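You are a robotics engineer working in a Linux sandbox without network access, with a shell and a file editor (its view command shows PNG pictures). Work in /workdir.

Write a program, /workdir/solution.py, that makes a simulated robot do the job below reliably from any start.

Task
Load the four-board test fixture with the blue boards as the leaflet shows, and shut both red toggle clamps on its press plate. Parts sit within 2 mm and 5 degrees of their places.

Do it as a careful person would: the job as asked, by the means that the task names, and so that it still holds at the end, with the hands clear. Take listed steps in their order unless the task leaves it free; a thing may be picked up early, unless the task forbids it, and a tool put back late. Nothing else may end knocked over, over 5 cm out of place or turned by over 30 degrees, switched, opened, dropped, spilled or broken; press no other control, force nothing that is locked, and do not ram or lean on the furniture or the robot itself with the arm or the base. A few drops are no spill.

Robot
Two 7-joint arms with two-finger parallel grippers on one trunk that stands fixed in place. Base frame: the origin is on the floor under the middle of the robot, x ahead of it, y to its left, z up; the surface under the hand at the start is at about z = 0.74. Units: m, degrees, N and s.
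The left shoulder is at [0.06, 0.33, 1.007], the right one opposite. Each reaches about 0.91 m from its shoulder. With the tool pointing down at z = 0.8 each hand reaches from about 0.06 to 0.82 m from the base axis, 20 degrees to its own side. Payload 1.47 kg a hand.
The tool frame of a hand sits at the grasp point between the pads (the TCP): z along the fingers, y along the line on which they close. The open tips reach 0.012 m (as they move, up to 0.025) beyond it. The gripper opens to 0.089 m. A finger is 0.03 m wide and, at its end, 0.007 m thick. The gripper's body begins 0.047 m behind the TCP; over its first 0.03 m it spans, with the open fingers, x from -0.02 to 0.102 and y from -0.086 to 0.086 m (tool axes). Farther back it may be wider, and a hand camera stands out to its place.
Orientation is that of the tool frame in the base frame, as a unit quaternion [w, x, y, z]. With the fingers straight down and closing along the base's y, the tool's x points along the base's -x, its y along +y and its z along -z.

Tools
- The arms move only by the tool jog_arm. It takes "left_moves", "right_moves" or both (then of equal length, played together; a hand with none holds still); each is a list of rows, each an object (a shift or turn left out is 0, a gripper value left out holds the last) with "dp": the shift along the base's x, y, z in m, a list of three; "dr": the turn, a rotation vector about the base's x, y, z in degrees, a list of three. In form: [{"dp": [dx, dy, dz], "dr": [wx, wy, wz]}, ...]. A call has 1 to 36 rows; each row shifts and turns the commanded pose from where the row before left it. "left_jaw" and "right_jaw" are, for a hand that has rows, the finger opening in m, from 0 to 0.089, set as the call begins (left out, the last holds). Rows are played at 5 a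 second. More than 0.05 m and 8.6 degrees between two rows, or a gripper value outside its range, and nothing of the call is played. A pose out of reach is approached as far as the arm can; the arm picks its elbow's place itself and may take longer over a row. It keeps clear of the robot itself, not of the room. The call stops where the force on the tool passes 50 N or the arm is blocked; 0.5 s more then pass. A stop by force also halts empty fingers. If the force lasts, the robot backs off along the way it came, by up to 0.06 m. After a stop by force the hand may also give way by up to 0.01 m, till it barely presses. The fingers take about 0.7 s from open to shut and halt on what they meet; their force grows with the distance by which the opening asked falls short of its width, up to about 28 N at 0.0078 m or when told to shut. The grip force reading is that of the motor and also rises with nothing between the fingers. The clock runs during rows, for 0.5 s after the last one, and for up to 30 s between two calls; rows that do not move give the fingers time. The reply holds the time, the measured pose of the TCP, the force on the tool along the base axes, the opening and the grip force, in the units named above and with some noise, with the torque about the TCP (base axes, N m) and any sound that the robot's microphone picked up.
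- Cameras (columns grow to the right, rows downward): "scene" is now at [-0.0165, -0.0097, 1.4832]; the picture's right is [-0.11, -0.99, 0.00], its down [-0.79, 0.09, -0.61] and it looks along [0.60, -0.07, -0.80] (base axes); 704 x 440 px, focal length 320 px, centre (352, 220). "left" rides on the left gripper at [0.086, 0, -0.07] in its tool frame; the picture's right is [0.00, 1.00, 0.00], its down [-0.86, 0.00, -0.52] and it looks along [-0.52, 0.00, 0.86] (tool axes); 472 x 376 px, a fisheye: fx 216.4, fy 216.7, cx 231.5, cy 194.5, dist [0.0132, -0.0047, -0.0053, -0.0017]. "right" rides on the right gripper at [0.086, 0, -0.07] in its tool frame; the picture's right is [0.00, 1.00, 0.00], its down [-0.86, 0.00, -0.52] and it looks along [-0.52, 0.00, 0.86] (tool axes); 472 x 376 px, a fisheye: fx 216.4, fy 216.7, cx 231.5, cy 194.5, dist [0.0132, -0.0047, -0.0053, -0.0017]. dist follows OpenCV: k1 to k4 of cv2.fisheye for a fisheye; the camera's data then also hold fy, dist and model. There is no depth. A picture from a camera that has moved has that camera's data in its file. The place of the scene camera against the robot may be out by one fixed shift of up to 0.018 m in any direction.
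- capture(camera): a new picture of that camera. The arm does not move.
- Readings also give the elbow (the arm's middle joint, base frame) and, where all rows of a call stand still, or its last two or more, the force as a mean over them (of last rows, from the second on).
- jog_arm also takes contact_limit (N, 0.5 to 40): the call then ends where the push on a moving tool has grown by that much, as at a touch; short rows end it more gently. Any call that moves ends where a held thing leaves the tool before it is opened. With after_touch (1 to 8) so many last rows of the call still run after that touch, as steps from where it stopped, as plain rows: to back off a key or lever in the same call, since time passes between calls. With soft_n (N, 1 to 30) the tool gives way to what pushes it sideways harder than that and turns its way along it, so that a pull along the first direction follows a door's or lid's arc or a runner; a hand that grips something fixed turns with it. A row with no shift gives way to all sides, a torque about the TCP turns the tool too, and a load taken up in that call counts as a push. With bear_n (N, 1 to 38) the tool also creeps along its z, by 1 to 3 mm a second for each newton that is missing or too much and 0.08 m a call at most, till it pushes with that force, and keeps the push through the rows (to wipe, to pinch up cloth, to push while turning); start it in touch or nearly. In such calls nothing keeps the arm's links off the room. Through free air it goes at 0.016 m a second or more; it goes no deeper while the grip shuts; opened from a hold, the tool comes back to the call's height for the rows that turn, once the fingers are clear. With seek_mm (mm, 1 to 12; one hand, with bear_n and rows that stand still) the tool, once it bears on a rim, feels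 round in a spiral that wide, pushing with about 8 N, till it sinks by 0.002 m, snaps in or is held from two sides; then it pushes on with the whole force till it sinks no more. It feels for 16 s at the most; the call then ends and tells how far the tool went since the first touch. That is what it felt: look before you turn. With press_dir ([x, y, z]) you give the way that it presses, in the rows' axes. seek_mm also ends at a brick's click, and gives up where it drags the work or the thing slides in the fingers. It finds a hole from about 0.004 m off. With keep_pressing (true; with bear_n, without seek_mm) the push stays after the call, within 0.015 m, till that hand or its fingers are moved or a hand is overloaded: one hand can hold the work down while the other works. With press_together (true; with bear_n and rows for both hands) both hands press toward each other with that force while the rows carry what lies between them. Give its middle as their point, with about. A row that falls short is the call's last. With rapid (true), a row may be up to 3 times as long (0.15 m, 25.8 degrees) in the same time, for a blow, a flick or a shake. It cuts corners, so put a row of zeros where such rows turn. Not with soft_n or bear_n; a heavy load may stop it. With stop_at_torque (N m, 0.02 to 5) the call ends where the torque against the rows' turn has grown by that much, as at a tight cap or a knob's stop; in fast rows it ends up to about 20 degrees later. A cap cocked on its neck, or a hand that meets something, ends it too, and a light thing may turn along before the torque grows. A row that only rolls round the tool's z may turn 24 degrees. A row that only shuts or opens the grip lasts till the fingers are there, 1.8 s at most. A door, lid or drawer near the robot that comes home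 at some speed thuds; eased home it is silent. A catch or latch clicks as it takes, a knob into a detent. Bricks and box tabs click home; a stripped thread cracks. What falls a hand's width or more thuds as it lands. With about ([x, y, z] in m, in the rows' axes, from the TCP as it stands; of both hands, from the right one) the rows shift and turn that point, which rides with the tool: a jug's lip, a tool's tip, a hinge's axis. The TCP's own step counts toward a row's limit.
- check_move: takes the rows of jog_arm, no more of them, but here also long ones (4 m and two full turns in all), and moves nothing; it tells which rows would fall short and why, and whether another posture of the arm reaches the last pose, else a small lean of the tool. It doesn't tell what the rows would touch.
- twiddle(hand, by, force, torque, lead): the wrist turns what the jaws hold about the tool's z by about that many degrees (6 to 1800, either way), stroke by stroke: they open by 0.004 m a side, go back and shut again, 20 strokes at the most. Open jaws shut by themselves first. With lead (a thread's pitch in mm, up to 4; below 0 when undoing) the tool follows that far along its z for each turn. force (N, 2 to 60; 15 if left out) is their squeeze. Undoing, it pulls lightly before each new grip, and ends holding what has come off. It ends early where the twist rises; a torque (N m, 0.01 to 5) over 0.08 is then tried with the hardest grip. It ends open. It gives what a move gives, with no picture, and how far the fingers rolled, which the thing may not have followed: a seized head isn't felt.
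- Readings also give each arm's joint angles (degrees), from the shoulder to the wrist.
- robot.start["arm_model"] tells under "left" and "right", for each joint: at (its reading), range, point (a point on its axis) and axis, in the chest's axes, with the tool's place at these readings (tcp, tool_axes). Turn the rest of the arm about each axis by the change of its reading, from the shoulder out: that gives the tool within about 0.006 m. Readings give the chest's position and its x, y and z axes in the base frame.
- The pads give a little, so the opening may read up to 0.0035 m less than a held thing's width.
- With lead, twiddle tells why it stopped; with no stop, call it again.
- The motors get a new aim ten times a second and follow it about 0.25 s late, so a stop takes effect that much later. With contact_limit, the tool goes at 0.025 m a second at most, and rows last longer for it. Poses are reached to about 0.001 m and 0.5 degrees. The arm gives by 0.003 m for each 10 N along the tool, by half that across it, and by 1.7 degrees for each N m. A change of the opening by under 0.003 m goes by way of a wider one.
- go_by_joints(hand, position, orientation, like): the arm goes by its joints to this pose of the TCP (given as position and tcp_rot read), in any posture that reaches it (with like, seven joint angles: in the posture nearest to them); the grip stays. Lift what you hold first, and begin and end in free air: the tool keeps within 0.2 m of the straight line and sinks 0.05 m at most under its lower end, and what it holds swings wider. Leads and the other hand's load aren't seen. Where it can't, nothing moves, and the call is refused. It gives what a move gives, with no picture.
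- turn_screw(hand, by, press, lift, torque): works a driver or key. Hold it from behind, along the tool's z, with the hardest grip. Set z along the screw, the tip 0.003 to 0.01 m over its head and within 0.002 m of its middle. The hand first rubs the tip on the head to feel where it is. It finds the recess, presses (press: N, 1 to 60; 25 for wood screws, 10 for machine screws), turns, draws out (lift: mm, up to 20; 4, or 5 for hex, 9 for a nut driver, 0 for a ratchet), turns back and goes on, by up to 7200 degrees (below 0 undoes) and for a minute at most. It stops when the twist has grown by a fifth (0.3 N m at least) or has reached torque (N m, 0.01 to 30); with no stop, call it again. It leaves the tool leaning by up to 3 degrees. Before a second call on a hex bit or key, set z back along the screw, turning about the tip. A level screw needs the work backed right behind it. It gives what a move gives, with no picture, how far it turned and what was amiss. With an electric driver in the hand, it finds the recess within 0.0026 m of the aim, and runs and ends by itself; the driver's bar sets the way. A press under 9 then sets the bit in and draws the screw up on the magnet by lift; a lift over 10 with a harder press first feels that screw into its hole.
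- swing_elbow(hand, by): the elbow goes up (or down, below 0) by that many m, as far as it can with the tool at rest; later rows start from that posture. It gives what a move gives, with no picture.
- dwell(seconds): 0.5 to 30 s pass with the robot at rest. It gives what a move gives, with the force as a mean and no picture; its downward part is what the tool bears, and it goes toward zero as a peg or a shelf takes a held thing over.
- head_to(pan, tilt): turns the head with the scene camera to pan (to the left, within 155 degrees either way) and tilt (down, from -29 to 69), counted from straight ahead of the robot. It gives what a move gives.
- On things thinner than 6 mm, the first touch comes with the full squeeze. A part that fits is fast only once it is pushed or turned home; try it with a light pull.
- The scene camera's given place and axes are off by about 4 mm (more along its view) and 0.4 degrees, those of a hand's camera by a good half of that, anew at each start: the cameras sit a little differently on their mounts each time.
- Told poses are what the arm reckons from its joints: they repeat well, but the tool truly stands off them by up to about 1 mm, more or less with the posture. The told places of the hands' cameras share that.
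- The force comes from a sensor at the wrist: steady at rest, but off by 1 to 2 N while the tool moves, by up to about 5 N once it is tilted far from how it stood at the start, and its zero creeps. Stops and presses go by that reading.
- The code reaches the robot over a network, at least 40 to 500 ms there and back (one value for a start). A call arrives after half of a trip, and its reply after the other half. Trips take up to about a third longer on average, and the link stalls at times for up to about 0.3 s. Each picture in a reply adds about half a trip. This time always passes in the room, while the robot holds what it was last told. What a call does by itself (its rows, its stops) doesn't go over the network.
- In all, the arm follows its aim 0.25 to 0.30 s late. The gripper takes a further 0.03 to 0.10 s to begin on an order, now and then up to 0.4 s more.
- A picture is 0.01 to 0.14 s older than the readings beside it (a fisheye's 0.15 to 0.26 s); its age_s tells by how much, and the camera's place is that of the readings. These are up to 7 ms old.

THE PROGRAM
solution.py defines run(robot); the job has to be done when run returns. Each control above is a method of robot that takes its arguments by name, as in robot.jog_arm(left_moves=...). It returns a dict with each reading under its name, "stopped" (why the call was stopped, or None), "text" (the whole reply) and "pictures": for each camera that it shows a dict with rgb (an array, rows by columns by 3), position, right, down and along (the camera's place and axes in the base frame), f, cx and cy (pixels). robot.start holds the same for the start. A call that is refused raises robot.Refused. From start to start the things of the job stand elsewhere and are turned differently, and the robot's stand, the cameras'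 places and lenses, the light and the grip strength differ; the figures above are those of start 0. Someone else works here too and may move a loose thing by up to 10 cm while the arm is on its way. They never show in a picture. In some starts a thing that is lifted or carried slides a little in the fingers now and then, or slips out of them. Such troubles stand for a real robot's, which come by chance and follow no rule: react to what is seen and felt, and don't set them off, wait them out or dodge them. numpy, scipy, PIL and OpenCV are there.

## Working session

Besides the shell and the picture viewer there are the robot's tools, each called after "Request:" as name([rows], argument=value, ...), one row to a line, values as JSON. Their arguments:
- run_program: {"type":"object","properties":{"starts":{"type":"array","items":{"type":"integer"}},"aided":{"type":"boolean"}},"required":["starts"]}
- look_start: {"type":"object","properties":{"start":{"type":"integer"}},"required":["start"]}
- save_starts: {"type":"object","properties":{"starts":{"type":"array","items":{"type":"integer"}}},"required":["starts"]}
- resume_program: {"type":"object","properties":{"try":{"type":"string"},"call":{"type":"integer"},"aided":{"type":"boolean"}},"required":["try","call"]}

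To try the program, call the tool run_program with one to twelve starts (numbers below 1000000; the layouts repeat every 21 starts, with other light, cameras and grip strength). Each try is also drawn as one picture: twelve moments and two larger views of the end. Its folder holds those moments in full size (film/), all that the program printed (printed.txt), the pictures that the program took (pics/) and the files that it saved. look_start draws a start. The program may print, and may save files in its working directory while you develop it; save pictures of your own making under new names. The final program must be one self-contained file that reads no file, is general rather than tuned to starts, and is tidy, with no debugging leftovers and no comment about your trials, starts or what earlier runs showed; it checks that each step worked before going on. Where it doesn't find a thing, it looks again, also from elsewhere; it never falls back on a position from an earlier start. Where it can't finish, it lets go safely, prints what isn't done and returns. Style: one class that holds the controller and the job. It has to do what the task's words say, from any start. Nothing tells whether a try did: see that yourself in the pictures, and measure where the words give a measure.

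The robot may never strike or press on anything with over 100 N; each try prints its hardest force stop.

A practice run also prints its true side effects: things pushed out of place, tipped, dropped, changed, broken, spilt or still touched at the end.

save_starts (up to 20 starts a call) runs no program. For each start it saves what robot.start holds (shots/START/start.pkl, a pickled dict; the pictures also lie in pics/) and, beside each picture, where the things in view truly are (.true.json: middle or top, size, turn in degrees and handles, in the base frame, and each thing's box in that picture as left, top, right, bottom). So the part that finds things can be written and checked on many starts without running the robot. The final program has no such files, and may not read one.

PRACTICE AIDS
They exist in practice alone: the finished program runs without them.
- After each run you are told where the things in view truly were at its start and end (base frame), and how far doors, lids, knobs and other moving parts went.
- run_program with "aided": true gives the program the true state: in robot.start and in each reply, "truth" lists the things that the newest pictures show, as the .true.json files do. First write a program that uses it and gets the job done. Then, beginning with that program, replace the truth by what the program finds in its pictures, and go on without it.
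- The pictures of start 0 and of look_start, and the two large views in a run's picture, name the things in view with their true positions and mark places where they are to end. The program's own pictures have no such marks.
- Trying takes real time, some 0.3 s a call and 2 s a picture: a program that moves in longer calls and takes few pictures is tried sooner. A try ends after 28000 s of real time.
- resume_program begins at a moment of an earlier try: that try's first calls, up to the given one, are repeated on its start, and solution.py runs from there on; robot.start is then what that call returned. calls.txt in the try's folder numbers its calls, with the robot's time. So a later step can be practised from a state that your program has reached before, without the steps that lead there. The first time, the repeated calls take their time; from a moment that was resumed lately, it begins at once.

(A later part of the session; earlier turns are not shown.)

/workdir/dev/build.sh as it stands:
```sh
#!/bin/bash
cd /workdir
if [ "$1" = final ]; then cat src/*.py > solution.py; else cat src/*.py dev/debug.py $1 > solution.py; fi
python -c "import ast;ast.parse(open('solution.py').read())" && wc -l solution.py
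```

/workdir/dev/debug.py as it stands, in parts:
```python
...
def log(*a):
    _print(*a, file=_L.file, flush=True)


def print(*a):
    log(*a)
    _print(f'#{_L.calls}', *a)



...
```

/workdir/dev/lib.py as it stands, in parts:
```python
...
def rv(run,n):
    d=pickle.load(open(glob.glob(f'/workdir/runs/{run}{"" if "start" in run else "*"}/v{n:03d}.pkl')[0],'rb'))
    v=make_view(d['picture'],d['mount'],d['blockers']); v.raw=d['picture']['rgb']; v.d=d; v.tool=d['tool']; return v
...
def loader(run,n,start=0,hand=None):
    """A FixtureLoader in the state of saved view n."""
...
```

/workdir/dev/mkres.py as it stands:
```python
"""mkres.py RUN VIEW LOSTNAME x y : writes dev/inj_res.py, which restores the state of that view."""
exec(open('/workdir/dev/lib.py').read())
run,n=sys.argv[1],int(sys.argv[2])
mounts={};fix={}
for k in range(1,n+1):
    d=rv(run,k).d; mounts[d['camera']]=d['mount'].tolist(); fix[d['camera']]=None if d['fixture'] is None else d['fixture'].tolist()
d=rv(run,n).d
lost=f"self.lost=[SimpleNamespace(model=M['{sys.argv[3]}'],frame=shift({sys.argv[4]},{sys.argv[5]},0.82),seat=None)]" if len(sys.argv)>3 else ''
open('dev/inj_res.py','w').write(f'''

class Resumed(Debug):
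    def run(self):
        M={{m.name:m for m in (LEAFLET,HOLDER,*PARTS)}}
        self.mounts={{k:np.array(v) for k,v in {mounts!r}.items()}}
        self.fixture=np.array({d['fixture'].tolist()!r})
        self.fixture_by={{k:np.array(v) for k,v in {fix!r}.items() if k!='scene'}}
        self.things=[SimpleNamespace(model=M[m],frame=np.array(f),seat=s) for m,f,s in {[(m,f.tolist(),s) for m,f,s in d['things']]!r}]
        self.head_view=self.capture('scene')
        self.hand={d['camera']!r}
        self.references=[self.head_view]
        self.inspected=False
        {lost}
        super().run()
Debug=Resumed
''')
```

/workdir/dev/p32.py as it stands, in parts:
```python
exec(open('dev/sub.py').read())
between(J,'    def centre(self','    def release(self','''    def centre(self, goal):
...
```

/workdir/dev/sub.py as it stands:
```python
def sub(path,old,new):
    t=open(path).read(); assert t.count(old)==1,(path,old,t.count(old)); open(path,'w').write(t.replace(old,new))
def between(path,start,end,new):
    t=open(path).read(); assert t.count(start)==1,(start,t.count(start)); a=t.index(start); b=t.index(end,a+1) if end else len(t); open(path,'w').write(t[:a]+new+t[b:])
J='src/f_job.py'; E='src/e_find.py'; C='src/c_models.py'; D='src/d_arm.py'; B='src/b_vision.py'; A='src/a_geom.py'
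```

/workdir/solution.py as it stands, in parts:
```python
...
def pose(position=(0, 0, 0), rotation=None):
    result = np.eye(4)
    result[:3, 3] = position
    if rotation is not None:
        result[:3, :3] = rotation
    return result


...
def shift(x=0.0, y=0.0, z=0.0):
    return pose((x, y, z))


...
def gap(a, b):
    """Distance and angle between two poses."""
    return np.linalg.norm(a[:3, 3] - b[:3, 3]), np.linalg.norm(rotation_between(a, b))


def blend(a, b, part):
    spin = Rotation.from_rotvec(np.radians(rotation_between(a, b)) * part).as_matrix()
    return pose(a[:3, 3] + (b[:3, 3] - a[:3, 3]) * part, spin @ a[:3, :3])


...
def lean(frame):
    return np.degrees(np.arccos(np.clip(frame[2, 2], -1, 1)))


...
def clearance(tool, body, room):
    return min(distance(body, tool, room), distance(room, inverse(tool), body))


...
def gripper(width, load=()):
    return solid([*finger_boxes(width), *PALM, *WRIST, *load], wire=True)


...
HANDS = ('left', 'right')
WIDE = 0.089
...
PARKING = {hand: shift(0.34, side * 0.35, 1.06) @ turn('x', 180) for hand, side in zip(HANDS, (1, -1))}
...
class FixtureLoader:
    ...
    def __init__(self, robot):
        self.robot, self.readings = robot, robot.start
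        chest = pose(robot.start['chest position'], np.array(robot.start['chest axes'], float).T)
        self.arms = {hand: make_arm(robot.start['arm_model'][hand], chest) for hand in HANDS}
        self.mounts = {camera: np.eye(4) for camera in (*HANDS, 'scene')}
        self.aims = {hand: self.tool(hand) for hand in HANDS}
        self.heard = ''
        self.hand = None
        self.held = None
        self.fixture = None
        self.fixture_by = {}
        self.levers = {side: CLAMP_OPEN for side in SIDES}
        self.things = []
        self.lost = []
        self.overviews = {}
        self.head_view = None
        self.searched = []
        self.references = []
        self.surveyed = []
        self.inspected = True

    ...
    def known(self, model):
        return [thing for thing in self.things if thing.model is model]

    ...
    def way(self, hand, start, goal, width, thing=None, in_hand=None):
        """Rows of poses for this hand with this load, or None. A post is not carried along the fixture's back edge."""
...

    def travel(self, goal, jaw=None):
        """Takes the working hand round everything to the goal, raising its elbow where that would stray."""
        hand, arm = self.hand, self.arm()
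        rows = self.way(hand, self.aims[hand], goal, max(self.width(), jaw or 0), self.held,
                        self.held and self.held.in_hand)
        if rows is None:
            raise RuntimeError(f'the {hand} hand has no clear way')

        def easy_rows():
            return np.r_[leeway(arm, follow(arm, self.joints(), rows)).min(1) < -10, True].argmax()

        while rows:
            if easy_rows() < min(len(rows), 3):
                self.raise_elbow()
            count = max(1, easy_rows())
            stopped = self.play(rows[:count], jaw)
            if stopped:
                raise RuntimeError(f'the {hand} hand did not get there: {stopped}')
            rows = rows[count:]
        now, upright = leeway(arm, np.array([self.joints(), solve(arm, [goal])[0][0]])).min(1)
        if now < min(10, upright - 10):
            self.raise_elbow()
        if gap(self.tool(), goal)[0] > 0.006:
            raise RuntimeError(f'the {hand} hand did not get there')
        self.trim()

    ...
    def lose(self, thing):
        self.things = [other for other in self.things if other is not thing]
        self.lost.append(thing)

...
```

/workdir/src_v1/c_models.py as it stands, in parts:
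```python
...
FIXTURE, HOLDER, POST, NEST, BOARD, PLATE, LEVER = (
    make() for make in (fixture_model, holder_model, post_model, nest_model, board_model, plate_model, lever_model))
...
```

Request:
run_program(starts=[0,1,3,4,6,7], aided=true)

```text
start 0: the program ran to its end; ended at 513 s after 187 calls; force stops 0; side effects: none; picture: runs/026_start0/film.png
truly, at the start (base frame, m): guide post middle [0.758, -0.325, 0.78], turned 90.0 degrees; guide post middle [0.758, -0.375, 0.78], turned 90.0 degrees; probe nest middle [0.572, 0.298, 0.752], turned 142.0 degrees; timer board middle [0.369, -0.109, 0.749], turned -90.0 degrees; timer board middle [0.356, -0.209, 0.749], turned -170.0 degrees; timer board middle [0.349, -0.004, 0.749], turned 110.0 degrees; timer board middle [0.474, -0.047, 0.757], turned -132.0 degrees; press plate middle [0.579, -0.439, 0.772], turned -96.0 degrees; first clamp bar middle [0.638, 0.088, 0.871], turned to 88.0 degrees (shut 0.0, open 88.0); first toggle clamp middle [0.638, 0.127, 0.854], turned to 58.0 degrees (shut 0.0, open 58.0); second clamp bar middle [0.638, -0.188, 0.871], turned to 88.0 degrees (shut 0.0, open 88.0); second toggle clamp middle [0.638, -0.227, 0.854], turned to 58.0 degrees (shut 0.0, open 58.0)
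truly, at the end (base frame, m): guide post middle [0.69, 0.056, 0.8], turned 149.0 degrees; probe nest middle [0.638, -0.051, 0.794], turned -90.0 degrees; timer board middle [0.607, 0.001, 0.802], turned -90.0 degrees; timer board middle [0.342, -0.283, 0.749], turned 134.0 degrees; timer board middle [0.607, -0.103, 0.802], turned -90.0 degrees; timer board middle [0.669, 0.001, 0.802], turned -90.0 degrees; press plate middle [0.579, -0.439, 0.772], turned -96.0 degrees; second toggle clamp middle [0.638, -0.227, 0.854], turned to 58.0 degrees (shut 0.0, open 58.0); second clamp bar middle [0.638, -0.188, 0.871], turned to 88.0 degrees (shut 0.0, open 88.0)
truly, parts that move: first clamp bar turns from 0 (shut) to 88 (open) degrees: 88 at the start, 88 to 88 on the way, 88 at the end; first toggle clamp turns from 0 (shut) to 58 (open) degrees: 58 at the start, 58 to 58 on the way, 58 at the end; second clamp bar turns from 0 (shut) to 88 (open) degrees: 88 at the start, 88 to 88 on the way, 88 at the end; second toggle clamp turns from 0 (shut) to 58 (open) degrees: 58 at the start, 58 to 58 on the way, 58 at the end
#82 DROP [-123.8 -236.    49.8] yaw 50.13 lean 79.85
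#82 Trouble: injected drop.
#91 NOTED [ -86.1 -247.1  -25. ] yaw -50.25 lean 179.49
#115 DROP [  0.9 -95.2  40.2] yaw -81.65 lean 0.06
#115 Trouble: injected drop.
#123 NOTED [  79.3 -104.7  -23.7] yaw 179.39 lean 143.52
#154 NOTED [-110.2 -310.3  -43.5] yaw 134.68 lean 1.21
#187 Trouble: the left hand has no clear way.
#187 Trouble: the left hand has no clear way.
#187 Trouble: the left hand has no clear way.
#187 Trouble: the left hand has no clear way.
#187 Trouble: the left hand has no clear way.
#187 Not done: board not in place; press plate not in place; left clamp not shut; right clamp not shut
#187 cpu 116.223879967

start 1: the program ran to its end; ended at 903 s after 281 calls; force stops 0; side effects: none; picture: runs/026_start1/film.png
truly, at the start (base frame, m): guide post middle [0.758, -0.275, 0.78], turned 90.0 degrees; guide post middle [0.758, -0.325, 0.78], turned 90.0 degrees; probe nest middle [0.525, 0.39, 0.752], turned 158.0 degrees; timer board middle [0.564, 0.221, 0.749], turned -91.0 degrees; timer board middle [0.358, -0.006, 0.749], turned 8.0 degrees; timer board middle [0.649, 0.233, 0.749], turned -17.0 degrees; timer board middle [0.496, -0.04, 0.758], turned -130.0 degrees; press plate middle [0.502, -0.337, 0.772], turned -152.0 degrees; first clamp bar middle [0.638, 0.138, 0.871], turned to 88.0 degrees (shut 0.0, open 88.0); first toggle clamp middle [0.638, 0.178, 0.854], turned to 58.0 degrees (shut 0.0, open 58.0); second clamp bar middle [0.638, -0.138, 0.871], turned to 88.0 degrees (shut 0.0, open 88.0); second toggle clamp middle [0.638, -0.177, 0.854], turned to 58.0 degrees (shut 0.0, open 58.0)
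truly, at the end (base frame, m): guide post middle [0.69, 0.106, 0.8], turned 104.0 degrees; probe nest middle [0.637, 0.0, 0.794], turned -90.0 degrees; timer board middle [0.607, -0.051, 0.802], turned -89.0 degrees; timer board middle [0.669, -0.051, 0.802], turned -90.0 degrees; timer board middle [0.606, 0.052, 0.802], turned -89.0 degrees; timer board middle [0.668, 0.052, 0.802], turned -90.0 degrees; press plate middle [0.638, 0.0, 0.819], turned -90.0 degrees; first toggle clamp middle [0.638, 0.135, 0.877], turned to -0.0 degrees (shut 0.0, open 58.0); second toggle clamp middle [0.638, -0.135, 0.877], turned to -0.0 degrees (shut 0.0, open 58.0); first clamp bar middle [0.638, 0.113, 0.835], turned to 0.0 degrees (shut 0.0, open 88.0); second clamp bar middle [0.638, -0.113, 0.835], turned to 0.0 degrees (shut 0.0, open 88.0)
truly, parts that move: first clamp bar turns from 0 (shut) to 88 (open) degrees: 88 at the start, 0 to 88 on the way, 0 at the end; first toggle clamp turns from 0 (shut) to 58 (open) degrees: 58 at the start, -0 to 58 on the way, -0 at the end; second clamp bar turns from 0 (shut) to 88 (open) degrees: 88 at the start, 0 to 88 on the way, 0 at the end; second toggle clamp turns from 0 (shut) to 58 (open) degrees: 58 at the start, -0 to 58 on the way, -0 at the end
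#80 DROP [-105.8  -90.6   41.5] yaw -52.84 lean 0.15
#80 Trouble: injected drop.
#89 NOTED [-107.4  -98.8  -12.1] yaw -39.92 lean 39.23
#115 DROP [178.7 -69.8  45. ] yaw 72.03 lean 0.18
#115 Trouble: injected drop.
#123 NOTED [ 211.3 -116.7  -23.6] yaw 50.38 lean 142.99
#186 NOTED [ 211.4 -116.4  -23.9] yaw 50.57 lean 142.88
#206 Trouble: the right hand did not get there: stopped in row 1 (right hand): the arm was blocked; the commanded pose is now the measured one.
#226 NOTED [ 110.1 -238.9  -44.2] yaw -179.63 lean 0.56
#281 The fixture is loaded and both clamps are shut.
#281 cpu 334.928107014

start 3: the program ran to its end; ended at 716 s after 275 calls; force stops 0; side effects: none; picture: runs/026_start3/film.png
truly, at the start (base frame, m): guide post middle [0.758, -0.325, 0.78], turned 90.0 degrees; guide post middle [0.758, -0.375, 0.78], turned 90.0 degrees; probe nest middle [0.558, 0.302, 0.752], turned 18.0 degrees; timer board middle [0.493, 0.047, 0.758], turned -89.0 degrees; timer board middle [0.4, -0.263, 0.749], turned -28.0 degrees; timer board middle [0.404, -0.103, 0.749], turned -155.0 degrees; timer board middle [0.381, 0.043, 0.749], turned 40.0 degrees; press plate middle [0.58, -0.431, 0.772], turned -75.0 degrees; second clamp bar middle [0.638, -0.188, 0.871], turned to 88.0 degrees (shut 0.0, open 88.0); second toggle clamp middle [0.638, -0.227, 0.854], turned to 58.0 degrees (shut 0.0, open 58.0); first clamp bar middle [0.638, 0.088, 0.871], turned to 88.0 degrees (shut 0.0, open 88.0); first toggle clamp middle [0.638, 0.128, 0.854], turned to 58.0 degrees (shut 0.0, open 58.0)
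truly, at the end (base frame, m): guide post middle [0.69, 0.056, 0.8], turned 150.0 degrees; guide post middle [0.69, -0.156, 0.8], turned 90.0 degrees; probe nest middle [0.638, -0.05, 0.794], turned -90.0 degrees; timer board middle [0.669, -0.102, 0.802], turned -90.0 degrees; timer board middle [0.669, 0.002, 0.802], turned -90.0 degrees; timer board middle [0.606, 0.002, 0.802], turned -90.0 degrees; timer board middle [0.607, -0.102, 0.802], turned -90.0 degrees; press plate middle [0.639, -0.05, 0.819], turned -90.0 degrees; second toggle clamp middle [0.638, -0.185, 0.877], turned to -0.0 degrees (shut 0.0, open 58.0); second clamp bar middle [0.638, -0.163, 0.835], turned to 0.0 degrees (shut 0.0, open 88.0); first toggle clamp middle [0.638, 0.085, 0.877], turned to -0.0 degrees (shut 0.0, open 58.0)
truly, parts that move: second clamp bar turns from 0 (shut) to 88 (open) degrees: 88 at the start, 0 to 88 on the way, 0 at the end; second toggle clamp turns from 0 (shut) to 58 (open) degrees: 58 at the start, -0 to 58 on the way, -0 at the end; first clamp bar turns from 0 (shut) to 88 (open) degrees: 88 at the start, 0 to 88 on the way, 0 at the end; first toggle clamp turns from 0 (shut) to 58 (open) degrees: 58 at the start, -0 to 58 on the way, -0 at the end
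#79 DROP [ 51.7 -98.5  46.6] yaw 31.64 lean 0.06
#79 Trouble: injected drop.
#89 NOTED [  94.6 -118.   -16.4] yaw -80.52 lean 150.71
#113 DROP [ -27.6 -100.1   49.6] yaw 28.27 lean 0.27
#113 Trouble: injected drop.
#115 NOTED [ -15.1 -122.1  -34.2] yaw -29.37 lean 13.53
#175 NOTED [-299.2 -227.2  -45.3] yaw 90.96 lean 0.59
#199 Trouble: the press plate slipped out of the fingers.
#275 The fixture is loaded and both clamps are shut.
#275 cpu 156.535067489

start 4: the program ran to its end; ended at 770 s after 299 calls; force stops 0; side effects: none; picture: runs/026_start4/film.png
truly, at the start (base frame, m): guide post middle [0.758, -0.325, 0.78], turned 90.0 degrees; guide post middle [0.758, -0.375, 0.78], turned 90.0 degrees; probe nest middle [0.588, 0.299, 0.752], turned 147.0 degrees; timer board middle [0.489, 0.007, 0.758], turned -92.0 degrees; timer board middle [0.318, -0.091, 0.749], turned -91.0 degrees; timer board middle [0.482, -0.079, 0.758], turned -15.0 degrees; timer board middle [0.668, -0.293, 0.749], turned 10.0 degrees; press plate middle [0.597, -0.453, 0.772], turned 170.0 degrees; second clamp bar middle [0.638, -0.188, 0.871], turned to 88.0 degrees (shut 0.0, open 88.0); first clamp bar middle [0.638, 0.088, 0.871], turned to 88.0 degrees (shut 0.0, open 88.0); second toggle clamp middle [0.638, -0.227, 0.854], turned to 58.0 degrees (shut 0.0, open 58.0); first toggle clamp middle [0.638, 0.128, 0.854], turned to 58.0 degrees (shut 0.0, open 58.0)
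truly, at the end (base frame, m): guide post middle [0.69, 0.056, 0.8], turned 147.0 degrees; guide post middle [0.69, -0.156, 0.8], turned 81.0 degrees; probe nest middle [0.639, -0.051, 0.794], turned -90.0 degrees; timer board middle [0.607, -0.103, 0.802], turned -90.0 degrees; timer board middle [0.669, -0.102, 0.802], turned -90.0 degrees; timer board middle [0.669, 0.002, 0.802], turned -90.0 degrees; timer board middle [0.607, 0.002, 0.802], turned -90.0 degrees; press plate middle [0.638, -0.049, 0.819], turned -90.0 degrees; second toggle clamp middle [0.638, -0.185, 0.877], turned to -0.0 degrees (shut 0.0, open 58.0); second clamp bar middle [0.638, -0.163, 0.835], turned to 0.0 degrees (shut 0.0, open 88.0); first toggle clamp middle [0.638, 0.085, 0.877], turned to -0.0 degrees (shut 0.0, open 58.0)
truly, parts that move: second clamp bar turns from 0 (shut) to 88 (open) degrees: 88 at the start, 0 to 88 on the way, 0 at the end; first clamp bar turns from 0 (shut) to 88 (open) degrees: 88 at the start, 0 to 88 on the way, 0 at the end; second toggle clamp turns from 0 (shut) to 58 (open) degrees: 58 at the start, -0 to 58 on the way, -0 at the end; first toggle clamp turns from 0 (shut) to 58 (open) degrees: 58 at the start, -0 to 58 on the way, -0 at the end
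#90 Trouble: the probe nest slipped out of the fingers.
#108 DROP [ -1.  -94.9  40.5] yaw -13.75 lean 0.32
#108 Trouble: injected drop.
#117 NOTED [ -11.  -148.   -16.9] yaw -4.23 lean 157.79
#140 Trouble: the board slipped out of the fingers.
#142 NOTED [238.   20.  -44.1] yaw 116.68 lean 0.09
#151 Trouble: the board slipped out of the fingers.
#159 NOTED [-54.4 -32.7  15.6] yaw 1.17 lean 10.41
#188 NOTED [  30.3 -158.3  -35.3] yaw 75.52 lean 12.08
#230 NOTED [-311.4 -118.4  -43.3] yaw -178.75 lean 1.25
#256 Trouble: the press plate slipped out of the fingers.
#299 The fixture is loaded and both clamps are shut.
#299 cpu 203.145950408

start 6: the program ran to its end; ended at 691 s after 240 calls; force stops 0; side effects: none; picture: runs/026_start6/film.png
truly, at the start (base frame, m): guide post middle [0.808, -0.325, 0.78], turned 90.0 degrees; guide post middle [0.808, -0.375, 0.78], turned 90.0 degrees; probe nest middle [0.661, 0.3, 0.752], turned -42.0 degrees; timer board middle [0.456, 0.066, 0.749], turned -20.0 degrees; timer board middle [0.561, -0.108, 0.757], turned -111.0 degrees; timer board middle [0.44, -0.066, 0.749], turned -161.0 degrees; timer board middle [0.506, -0.236, 0.754], turned -173.0 degrees; press plate middle [0.535, -0.384, 0.772], turned 7.0 degrees; second clamp bar middle [0.688, -0.188, 0.871], turned to 88.0 degrees (shut 0.0, open 88.0); second toggle clamp middle [0.688, -0.227, 0.854], turned to 58.0 degrees (shut 0.0, open 58.0); first clamp bar middle [0.688, 0.088, 0.871], turned to 88.0 degrees (shut 0.0, open 88.0); first toggle clamp middle [0.688, 0.128, 0.854], turned to 58.0 degrees (shut 0.0, open 58.0)
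truly, at the end (base frame, m): guide post middle [0.74, 0.056, 0.8], turned 135.0 degrees; probe nest middle [0.687, -0.05, 0.794], turned -90.0 degrees; timer board middle [0.719, -0.102, 0.802], turned -90.0 degrees; timer board middle [0.656, -0.102, 0.802], turned -90.0 degrees; timer board middle [0.656, 0.001, 0.802], turned -90.0 degrees; timer board middle [0.718, 0.002, 0.802], turned -90.0 degrees; press plate middle [0.688, -0.05, 0.819], turned -90.0 degrees; second toggle clamp middle [0.688, -0.185, 0.877], turned to -0.0 degrees (shut 0.0, open 58.0)
truly, parts that move: second clamp bar turns from 0 (shut) to 88 (open) degrees: 88 at the start, 0 to 88 on the way, 0 at the end; second toggle clamp turns from 0 (shut) to 58 (open) degrees: 58 at the start, -0 to 58 on the way, -0 at the end; first clamp bar turns from 0 (shut) to 88 (open) degrees: 88 at the start, 0 to 88 on the way, 0 at the end; first toggle clamp turns from 0 (shut) to 58 (open) degrees: 58 at the start, -0 to 58 on the way, -0 at the end
#89 DROP [ -32.  -100.8   38.5] yaw 59.59 lean 0.24
#89 Trouble: injected drop.
#91 NOTED [ -34.3 -121.1  -27. ] yaw 74.87 lean 7.45
#116 DROP [-99.3 -90.2  42.7] yaw 30.94 lean 0.32
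#116 Trouble: injected drop.
#125 NOTED [-104.6 -185.5  -23.5] yaw 105.22 lean 172.55
#182 NOTED [  51.1 -291.3  -43.4] yaw -45.20 lean 2.61
#240 The fixture is loaded and both clamps are shut.
#240 cpu 163.827180913

start 7: the program ran to its end; ended at 619 s after 224 calls; force stops 0; side effects: none; picture: runs/026_start7/film.png
truly, at the start (base frame, m): guide post middle [0.758, -0.325, 0.78], turned 90.0 degrees; guide post middle [0.758, -0.375, 0.78], turned 90.0 degrees; probe nest middle [0.669, 0.321, 0.752], turned -173.0 degrees; timer board middle [0.346, -0.063, 0.749], turned -176.0 degrees; timer board middle [0.382, 0.027, 0.749], turned 108.0 degrees; timer board middle [0.491, -0.078, 0.758], turned 32.0 degrees; timer board middle [0.404, -0.16, 0.749], turned -86.0 degrees; press plate middle [0.548, -0.435, 0.772], turned -157.0 degrees; second clamp bar middle [0.638, -0.188, 0.871], turned to 88.0 degrees (shut 0.0, open 88.0); second toggle clamp middle [0.638, -0.227, 0.854], turned to 58.0 degrees (shut 0.0, open 58.0); first toggle clamp middle [0.638, 0.128, 0.854], turned to 58.0 degrees (shut 0.0, open 58.0); first clamp bar middle [0.638, 0.088, 0.871], turned to 88.0 degrees (shut 0.0, open 88.0)
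truly, at the end (base frame, m): guide post middle [0.69, 0.056, 0.8], turned 90.0 degrees; guide post middle [0.69, -0.156, 0.8], turned -15.0 degrees; probe nest middle [0.638, -0.05, 0.794], turned -90.0 degrees; timer board middle [0.608, 0.001, 0.802], turned -90.0 degrees; timer board middle [0.669, 0.001, 0.802], turned -90.0 degrees; timer board middle [0.607, -0.102, 0.802], turned -90.0 degrees; timer board middle [0.669, -0.102, 0.802], turned -90.0 degrees; press plate middle [0.638, -0.05, 0.819], turned -90.0 degrees; second toggle clamp middle [0.638, -0.185, 0.877], turned to -0.0 degrees (shut 0.0, open 58.0); second clamp bar middle [0.638, -0.163, 0.835], turned to 0.0 degrees (shut 0.0, open 88.0); first toggle clamp middle [0.638, 0.085, 0.877], turned to -0.0 degrees (shut 0.0, open 58.0)
truly, parts that move: second clamp bar turns from 0 (shut) to 88 (open) degrees: 88 at the start, 0 to 88 on the way, 0 at the end; second toggle clamp turns from 0 (shut) to 58 (open) degrees: 58 at the start, -0 to 58 on the way, -0 at the end; first toggle clamp turns from 0 (shut) to 58 (open) degrees: 58 at the start, -0 to 58 on the way, -0 at the end; first clamp bar turns from 0 (shut) to 88 (open) degrees: 88 at the start, 0 to 88 on the way, 0 at the end
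#80 DROP [-125.6 -101.3   39.7] yaw -19.97 lean 0.05
#80 Trouble: injected drop.
#89 NOTED [-143.4 -109.4  -24.1] yaw 3.24 lean 169.29
#113 DROP [ 98.4 -99.5  47.5] yaw 43.86 lean 0.06
#113 Trouble: injected drop.
#115 NOTED [ 109.1 -112.9  -37.6] yaw 3.09 lean 12.13
#172 NOTED [  66.3 -293.   -41.9] yaw -135.20 lean 0.15
#224 The fixture is loaded and both clamps are shut.
#224 cpu 141.869247623
```

```bash
cd /workdir; tail -42 runs/026_start0/log.txt | grep -v "^      off" | sed 's/  */ /g' | cut -c1-170 | head -26; echo; grep -v "^      off\|plan board" runs/026_start1/log.txt | awk '/^  #[0-9]+/{n=substr($1,2)+0} n>=198&&n<=210' | sed 's/  */ /g' | cut -c1-260
```

```text
 #172 t473.0 jog l r7 {'left_jaw': 0.089} -> [506.5 -97.5 920.6] w88.8 F[0.5, 0.6, -0.5] j[ -8 38 64 100 -44 53 -94]
 #173 picture v55 left
 #174 t479.3 jog l r26 {'left_jaw': 0.089} -> [550. -78.7 915.4] w88.8 F[0.3, 0.3, -0.6] j[ 6 38 37 83 -3 61 44]
 #175 picture v56 left
 #176 t483.1 jog l r14 {'left_jaw': 0.089} -> [510.8 -28.8 888.7] w88.8 F[0.4, 0.7, -0.6] j[-14 21 51 124 43 19 63]
 #177 picture v57 left
 fit board v[55, 56, 57] q0.79 n202 [ 532.3 -129.6 757.9] yaw 89.08 lean 143.28 moved [0.1 0. 0.5] [ 0.2 0.1 -0. ]
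 #178 t491.5 jog l r36 {'left_jaw': 0.086} -> [ 500.3 -101.3 849.7] w86.0 F[0.2, 0.4, 0.0] j[ 12 34 42 105 -57 45 -88]
 #179 t493.1 jog l r5 {'left_jaw': 0.086} -> [ 499.4 -103.4 815.9] w86.0 F[0.5, 0.2, -0.2] j[ 15 38 39 104 -62 44 -90]
 #180 t496.5 jog l r14 {'contact_limit': 6} -> [ 525.4 -129.2 771.2] w86.0 F[0.3, 0.4, -0.2] j[ 20 48 35 94 -66 44 -90]
 #181 t497.9 jog l r2 {'left_jaw': 0.05800000000000001} -> [ 525.4 -129.2 771.3] w70.0 F[0.3, 0.5, -0.1] j[ 20 48 35 94 -66 44 -90]
 #182 t501.1 jog l r13 {'contact_limit': 20} -> [ 499.9 -103.7 816.5] w70.0 F[0.5, 0.2, -0.3] j[ 15 37 38 104 -62 44 -90]
== lay (call 182)
 #183 t507.0 jog l r26 {} -> [ 344.5 -280.1 790.8] w70.0 F[0.3, 1.2, -0.9] j[ 8 81 65 82 -5 45 -94]
 #184 picture v58 left
 fit board v[58] q0.71 n99 [ 335.7 -289. 781.4] yaw 135.29 lean 56.84 moved [-0.1 1.5 -0.3] [ 1.2 -0.1 0.8]
 #185 t509.7 jog l r9 {'contact_limit': 5} -> [ 345.6 -280.2 768.1] w70.0 F[0.1, 1.0, 1.7] j[ 10 83 64 79 -6 46 -96]
== release (call 185)
 #186 t510.9 jog l r2 {'left_jaw': 0.08600000000000001} -> [ 345.7 -280. 767. ] w86.0 F[0.2, 0.9, -0.6] j[ 10 83 64 79 -6 46 -95]
 #187 t512.5 jog l r5 {} -> [ 345.4 -279.8 812.2] w86.0 F[0.2, 1.0, -0.8] j[ 8 78 66 82 -4 47 -92]
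== search board (call 187)
Trouble: the left hand has no clear way.
== search board (call 187)
Trouble: the left hand has no clear way.
== search board (call 187)
Trouble: the left hand has no clear way.

 #198 t683.7 jog r r5 {} -> [ 403.1 -174.8 810.7] w86.0 F[-0.7, -0.5, 0.3] j[ 16 18 12 121 -11 70 -9]
== install board (call 198)
== shift_to board (call 198)
== pick board (call 198)
 #199 t693.4 jog r r26 {'right_jaw': 0.06} -> [ 419.1 -200.8 811.8] w60.0 F[-0.6, -0.3, 0.6] j[ -21 34 21 113 28 83 -150]
 #200 picture v62 right
 fit board v[62] q0.99 n87 [ 398.5 -179.1 756.9] yaw -45.54 lean 179.17 moved [-0. -0.7 0.6] [-0.3 -0.7 0.4]
== pick board (call 200)
 #201 t698.2 jog r r3 {'right_jaw': 0.06} -> [ 419.2 -200.2 811. ] w60.0 F[-0.9, -0.3, 0.5] j[ -21 34 21 112 28 84 -149]
 #202 picture v63 right
 fit board v[63] q0.99 n87 [ 398.6 -179.2 756.7] yaw -45.59 lean 179.42 moved [0.1 0. 0.8] [-0. 0.3 0. ]
 #203 t702.0 jog r r12 {'contact_limit': 6} -> [ 418.8 -199.5 766.9] w60.0 F[-1.1, -0.4, 0.9] j[ -20 40 20 111 27 79 -151]
 #204 t703.5 jog r r2 {'right_jaw': 0.032} -> [ 418.8 -199.5 767. ] w44.0 F[-1.1, -0.5, 1.0] j[ -20 40 20 111 27 79 -151]
 #205 t706.6 jog r r11 {'contact_limit': 20} -> [ 418.8 -199.2 811.4] w44.0 F[-0.9, -0.6, 0.4] j[ -21 34 21 113 28 83 -149]
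== lay (call 205)
 #206 t709.0 jog r r36 {} -> [ 419.5 -199.4 811.2] w44.0 F[-1.0, -0.3, 0.7] j[ -62 67 69 114 -13 77 -114] STOP stopped in row 1 (right hand): the arm was blocked; the commanded pose is now the measured one the right forearm leant on something, up to 48 N= stop
Trouble: the right hand did not get there: stopped in row 1 (right hand): the arm was blocked; the commanded pose is now the measured one.
== put_down (call 206)
== lay (call 206)
 #207 t711.5 swi r r0 {'hand': 'right', 'by': 0.15} -> [ 419. -199.7 811.1] w44.0 F[-1.0, 0.0, 0.4] j[ -7 32 5 112 34 87 -154] right hand out of reach, approached as far as the arm can=row 1 the right forearm leant on something, up to 9 N= stops so far=1
 #208 t713.1 jog r r3 {} -> [ 417.8 -199.7 792.1] w44.0 F[-1.2, -0.5, 0.5] j[ -7 35 5 112 34 85 -156] stops so far=1
 #209 picture v64 right
 fit board v[64] q0.95 n62 [ 397.2 -179.3 781.3] yaw -45.18 lean 179.06 moved [-0.4 0.1 1. ] [-0.7 -0.8 0.1]
 #210 t716.8 jog r r10 {'contact_limit': 5} -> [ 417.9 -199.1 767.7] w44.0 F[-0.6, -0.4, 1.1] j[ -5 38 4 112 35 82 -159] stops so far=1
== release (call 210)
```

```bash
cd /workdir && grep -l "leant on" runs/*/log.txt; grep -h "leant on" runs/02*/log.txt | sed 's/  */ /g' | cut -c1-230 | head; cat > dev/t59.py <<'E'
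exec(open('/workdir/dev/lib.py').read())
import re
# the biggest elbow moves (joint 3) seen in ordinary runs
rows=[]
for run in sorted(glob.glob('runs/02[0-6]_start*/log.txt')):
    prev={}
    for l in open(run):
        m=re.match(r'  #(\d+) t\S+ (\w+) (\w) r(\d+).* j\[(.*?)\]',l)
        if m:
            j=np.array(m.group(5).split(),int); h=m.group(3)
            if h in prev and m.group(2)=='jog' and abs(j[2])>50 and abs(j[2]-prev[h][2])>25: rows.append((run[5:-8],m.group(1),m.group(4),prev[h].tolist(),j.tolist()))
            prev[h]=j
print(len(rows))
for r in [r for r in rows if not r[0].startswith('025')][:30]: print(r)
E
python dev/t59.py; grep -A3 "plan board" runs/026_start1/log.txt | grep -B1 -A2 "398" | tail -8 | cut -c1-150
```

```text
runs/010_start10/log.txt
runs/010_start11/log.txt
runs/010_start16/log.txt
runs/014_start52/log.txt
runs/026_start1/log.txt
 #206 t709.0 jog r r36 {} -> [ 419.5 -199.4 811.2] w44.0 F[-1.0, -0.3, 0.7] j[ -62 67 69 114 -13 77 -114] STOP stopped in row 1 (right hand): the arm was blocked; the commanded pose is now the measured one the right forearm leant 
 #207 t711.5 swi r r0 {'hand': 'right', 'by': 0.15} -> [ 419. -199.7 811.1] w44.0 F[-1.0, 0.0, 0.4] j[ -7 32 5 112 34 87 -154] right hand out of reach, approached as far as the arm can=row 1 the right forearm leant on something, u
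62
('021_start113', '193', '23', [10, 52, 26, 54, -19, 78, 122], [-67, 56, 79, 110, -20, 54, -39])
('021_start114', '182', '35', [11, 46, 15, 62, -11, 73, 115], [-49, 56, 60, 76, -9, 71, -90])
('022_start112', '34', '17', [-24, -41, 13, 135, 9, 85, -14], [-51, 0, 69, 124, 0, 70, 121])
('022_start123', '156', '34', [13, 40, 20, 76, -5, 61, 120], [-52, 47, 64, 98, -4, 56, -86])
('022_start128', '109', '19', [15, 65, 55, 52, -60, 74, -122], [-108, 37, 135, 131, -28, 75, -4])
('022_start128', '187', '22', [9, 50, 25, 58, -16, 73, 120], [-66, 54, 78, 110, -17, 53, -39])
('022_start130', '179', '14', [4, 60, 52, 58, -45, 78, -44], [-106, 39, 133, 133, -29, 77, 13])
('026_start0', '183', '26', [15, 37, 38, 104, -62, 44, -90], [8, 81, 65, 82, -5, 45, -94])
('026_start1', '206', '36', [-21, 34, 21, 113, 28, 83, -149], [-62, 67, 69, 114, -13, 77, -114])
('026_start4', '187', '13', [7, 47, 59, 100, -47, 60, -7], [-71, 42, 109, 136, -53, 55, -52])
('026_start4', '189', '12', [-71, 42, 109, 136, -53, 55, -52], [-40, 48, 80, 124, -62, 60, -93])
('026_start4', '204', '11', [-3, 60, 57, 63, -44, 72, -44], [-106, 36, 129, 129, -27, 76, 11])
    plan board at [ 398.1 -179.6  757.5] yaw 134.82 lean 179.93: right cost 6.38 lean 60/52 w 0.044 goal 5 2.8s
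== pick board (call 198)
  #199 t693.4 jog r r26 {'right_jaw': 0.06} -> [ 419.1 -200.8  811.8] w60.0 F[-0.6, -0.3, 0.6] j[ -21   34   21  113   28   83 -150]
--
--
    plan board at [ 398.5 -179.1  757.5] yaw -45.54 lean 179.17: right cost 6.28 lean 61/52 w 0.044 goal 116 2.5s
== pick board (call 200)
  #201 t698.2 jog r r3 {'right_jaw': 0.06} -> [ 419.2 -200.2  811. ] w60.0 F[-0.9, -0.3, 0.5] j[ -21   34   21  112   28   84 -149]
```

```bash
cd /workdir && cat > dev/p33.py <<'E'
exec(open('dev/sub.py').read())
sub(J,'''    def travel(self, goal, jaw=None):
        """Takes the working hand round everything to the goal, raising its elbow where that would stray."""
        hand, arm = self.hand, self.arm()
        rows = self.way(hand, self.aims[hand], goal, max(self.width(), jaw or 0), self.held,
                        self.held and self.held.in_hand)
        if rows is None:
            raise RuntimeError(f'the {hand} hand has no clear way')
''','''    def way_back(self, goal, width):
        """Rows that take the empty hand back along its last way till it is free to go to the goal, and there."""
        hand, body, room = self.hand, gripper(width), self.room(self.hand)
        back = self.trails[hand][::-1]
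        rows = [blend(self.aims[hand], tool, k / 6) for tool in back[:1] for k in range(1, 6)] + back
        for count, tool in enumerate(rows, 1):
            if clearance(tool, body, room) < 0:
                break
            onward = self.way(hand, tool, goal, width) if count % 5 == 0 else None
            if onward:
                return rows[:count] + onward
        return None

    def travel(self, goal, jaw=None):
        """Takes the working hand round everything to the goal, raising its elbow where that would stray."""
        hand, arm, width = self.hand, self.arm(), max(self.width(), jaw or 0)
        rows = self.way(hand, self.aims[hand], goal, width, self.held, self.held and self.held.in_hand)
        if rows is None and not self.held:
            rows = self.way_back(goal, width)
        if rows is None:
            raise RuntimeError(f'the {hand} hand has no clear way')
        self.trails[hand] = rows
''')
sub(J,'''        self.heard = ''
        self.hand = None
''','''        self.trails = {hand: [] for hand in HANDS}
        self.heard = ''
        self.hand = None
''')
E
python dev/p33.py && python dev/mkres.py 026_start0 58 && python - <<'E'
exec(open('/workdir/dev/lib.py').read())
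L,v=loader('026_start0',58,0)
b=[t for t in L.known(BOARD) if 45<lean(t.frame)<70][0]; L.width=lambda h=None:0.086
start=rv('026_start0',57).tool.copy(); 
ih=v.d['held'][1]
take=shift(0.5323,-0.1296,0.7579)
tool=shift(0.3454,-0.2798,0.8122)@pose(rotation=v.tool[:3,:3])
L.aims['left']=tool; L.tools['left']=tool
# trail: straight from the pick
a=shift(0.4999,-0.1037,0.83)@pose(rotation=v.tool[:3,:3])
L.trails['left']=[blend(a,v.tool,k/26) for k in range(27)]
L.lose(b)
t=time.time(); print(L.way('left',tool,PARKING['left'],WIDE), time.time()-t)
r=L.way_back(PARKING['left'],WIDE); print(r and len(r), time.time()-t)
print(max(gap(x,y)[0] for x,y in zip([tool]+r,r)), max(gap(x,y)[1] for x,y in zip([tool]+r,r)))
E
awk 'length>120{print FILENAME": "FNR": "length}' src/*.py; python -m pyflakes --version 2>/dev/null; dev/build.sh final; python - <<'E'
import ast,re
t=open('/workdir/solution.py').read(); tree=ast.parse(t)
names=[n.name for n in ast.walk(tree) if isinstance(n,ast.FunctionDef)]+[x.id for n in tree.body if isinstance(n,ast.Assign) for tg in n.targets for x in ast.walk(tg) if isinstance(x,ast.Name)]
print([n for n in set(names) if len(re.findall(r'\b'+n+r'\b',t))<2])
E
```

```text
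None 0.1953420639038086
37 0.34936070442199707
0.029381554310523948 5.939826753197224
src/c_models.py: 8: 122
src/c_models.py: 108: 123
src/d_arm.py: 207: 122
src/e_find.py: 121: 121
src/f_job.py: 262: 123
src/f_job.py: 545: 124
src/f_job.py: 563: 124
src/f_job.py: 564: 123
src/f_job.py: 600: 125
src/f_job.py: 658: 122
src/f_job.py: 692: 121
src/f_job.py: 711: 121
src/f_job.py: 805: 123
src/f_job.py: 848: 124
src/f_job.py: 863: 121
src/f_job.py: 945: 122
1962 solution.py
['__init__']
```

```bash
cd /workdir && awk 'length>120{print FILENAME":"FNR":"$0}' src/*.py
```

```text
src/c_models.py:8:    [(0.8, 0.8, 0.8), (-1.5, -1.5, 3), (3, -3, 0), (2, 2, -4), (0, -7, 7), (4, -3, 0), (3, -1.5, -1.5), (0, 0, 0)], float)
src/c_models.py:108:        seats=[shift(x, y, -BUSH_DEPTH) for x, y in BUSHES], entry=[(0, 0, BUSH_DEPTH + 0.03), (0, 0, BUSH_DEPTH + 0.021)])
src/d_arm.py:207:            rows = [tool for a, b in legs for tool in stretch(a, b, level, pace, 8) + stretch(b, b, level, 1, 1)] + [goal]
src/e_find.py:121:    guesses = [swung(swings[shown.argmax()] + more, skew) for more in (-0.5, 0, 0.5) for skew in np.arange(-6, 6.1, 0.5)]
src/f_job.py:262:                        cost += 6 * max(0, 1 - apart / distance) if slant else 3 * (turned < 75 and apart < 0.8 * distance)
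src/f_job.py:545:        tips = [[(x * 0.015, y * (grasp.opening / 2 + 0.007), finger_reach(grasp.opening), 1) for x in SIDES for y in SIDES]
src/f_job.py:563:            costs = take_cost.min(2) + give_cost.min(2) + [grasp.cost for grasp in model.grasps] + 0.4 * (hand != self.hand)
src/f_job.py:564:            options += [SimpleNamespace(cost=costs[g, k], hand=hand, room=room, goal=g, thing=thing, grasp=model.grasps[k],
src/f_job.py:600:            way, spare = way_out(option.take, gripper(option.grasp.opening, placed(option.in_hand, model.bulk)), room, HOVER)
src/f_job.py:658:        way_off = [above] if len(plan.exit) == 1 else [tool @ plan.in_hand @ inverse(thing.in_hand) for tool in plan.exit]
src/f_job.py:692:        self.move(self.tool_for(self.fixture @ shift(0.55 * BUSHES[seat][0], 0.045, 0.012)), step=0.005, contact_limit=6)
src/f_job.py:711:        """Lowers the held thing to the goal; whether it went home. A post that lands early tells how far it has slid."""
src/f_job.py:805:                 for x in np.arange(-0.48, 0.43, 0.06) for y in np.arange(-0.3, 0.01, 0.06) for angle in range(0, 360, 45)]
src/f_job.py:848:        return any(self.shift_to(other, [spot for spot in self.free_spots(other) if apart(other.model, spot) > 0.07][:90:4])
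src/f_job.py:863:        return any(self.shift_to(thing, [spot for cost, spot in spots if cost < least + more]) for more in (1.2, np.inf))
src/f_job.py:945:                    self.play(self.arc(side, grasp, self.swing_of(side, self.aims[hand] @ inverse(grasp.tool)), -12, 1.5),
```

```bash
cd /workdir && wc -l src/*.py solution.py && awk 'length>120{print FILENAME":"FNR":"$0}' src/*.py && cat dev/build.sh
```

```text
   114 src/a_geom.py
   207 src/b_vision.py
   199 src/c_models.py
   216 src/d_arm.py
   174 src/e_find.py
  1052 src/f_job.py
  1962 solution.py
  3924 total
src/c_models.py:8:    [(0.8, 0.8, 0.8), (-1.5, -1.5, 3), (3, -3, 0), (2, 2, -4), (0, -7, 7), (4, -3, 0), (3, -1.5, -1.5), (0, 0, 0)], float)
src/c_models.py:108:        seats=[shift(x, y, -BUSH_DEPTH) for x, y in BUSHES], entry=[(0, 0, BUSH_DEPTH + 0.03), (0, 0, BUSH_DEPTH + 0.021)])
src/d_arm.py:207:            rows = [tool for a, b in legs for tool in stretch(a, b, level, pace, 8) + stretch(b, b, level, 1, 1)] + [goal]
src/e_find.py:121:    guesses = [swung(swings[shown.argmax()] + more, skew) for more in (-0.5, 0, 0.5) for skew in np.arange(-6, 6.1, 0.5)]
src/f_job.py:262:                        cost += 6 * max(0, 1 - apart / distance) if slant else 3 * (turned < 75 and apart < 0.8 * distance)
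src/f_job.py:545:        tips = [[(x * 0.015, y * (grasp.opening / 2 + 0.007), finger_reach(grasp.opening), 1) for x in SIDES for y in SIDES]
src/f_job.py:563:            costs = take_cost.min(2) + give_cost.min(2) + [grasp.cost for grasp in model.grasps] + 0.4 * (hand != self.hand)
src/f_job.py:564:            options += [SimpleNamespace(cost=costs[g, k], hand=hand, room=room, goal=g, thing=thing, grasp=model.grasps[k],
src/f_job.py:600:            way, spare = way_out(option.take, gripper(option.grasp.opening, placed(option.in_hand, model.bulk)), room, HOVER)
src/f_job.py:658:        way_off = [above] if len(plan.exit) == 1 else [tool @ plan.in_hand @ inverse(thing.in_hand) for tool in plan.exit]
src/f_job.py:692:        self.move(self.tool_for(self.fixture @ shift(0.55 * BUSHES[seat][0], 0.045, 0.012)), step=0.005, contact_limit=6)
src/f_job.py:711:        """Lowers the held thing to the goal; whether it went home. A post that lands early tells how far it has slid."""
src/f_job.py:805:                 for x in np.arange(-0.48, 0.43, 0.06) for y in np.arange(-0.3, 0.01, 0.06) for angle in range(0, 360, 45)]
src/f_job.py:848:        return any(self.shift_to(other, [spot for spot in self.free_spots(other) if apart(other.model, spot) > 0.07][:90:4])
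src/f_job.py:863:        return any(self.shift_to(thing, [spot for cost, spot in spots if cost < least + more]) for more in (1.2, np.inf))
src/f_job.py:945:                    self.play(self.arc(side, grasp, self.swing_of(side, self.aims[hand] @ inverse(grasp.tool)), -12, 1.5),
#!/bin/bash
cd /workdir
if [ "$1" = final ]; then cat src/*.py > solution.py; else cat src/*.py dev/debug.py $1 > solution.py; fi
python -c "import ast;ast.parse(open('solution.py').read())" && wc -l solution.py
```

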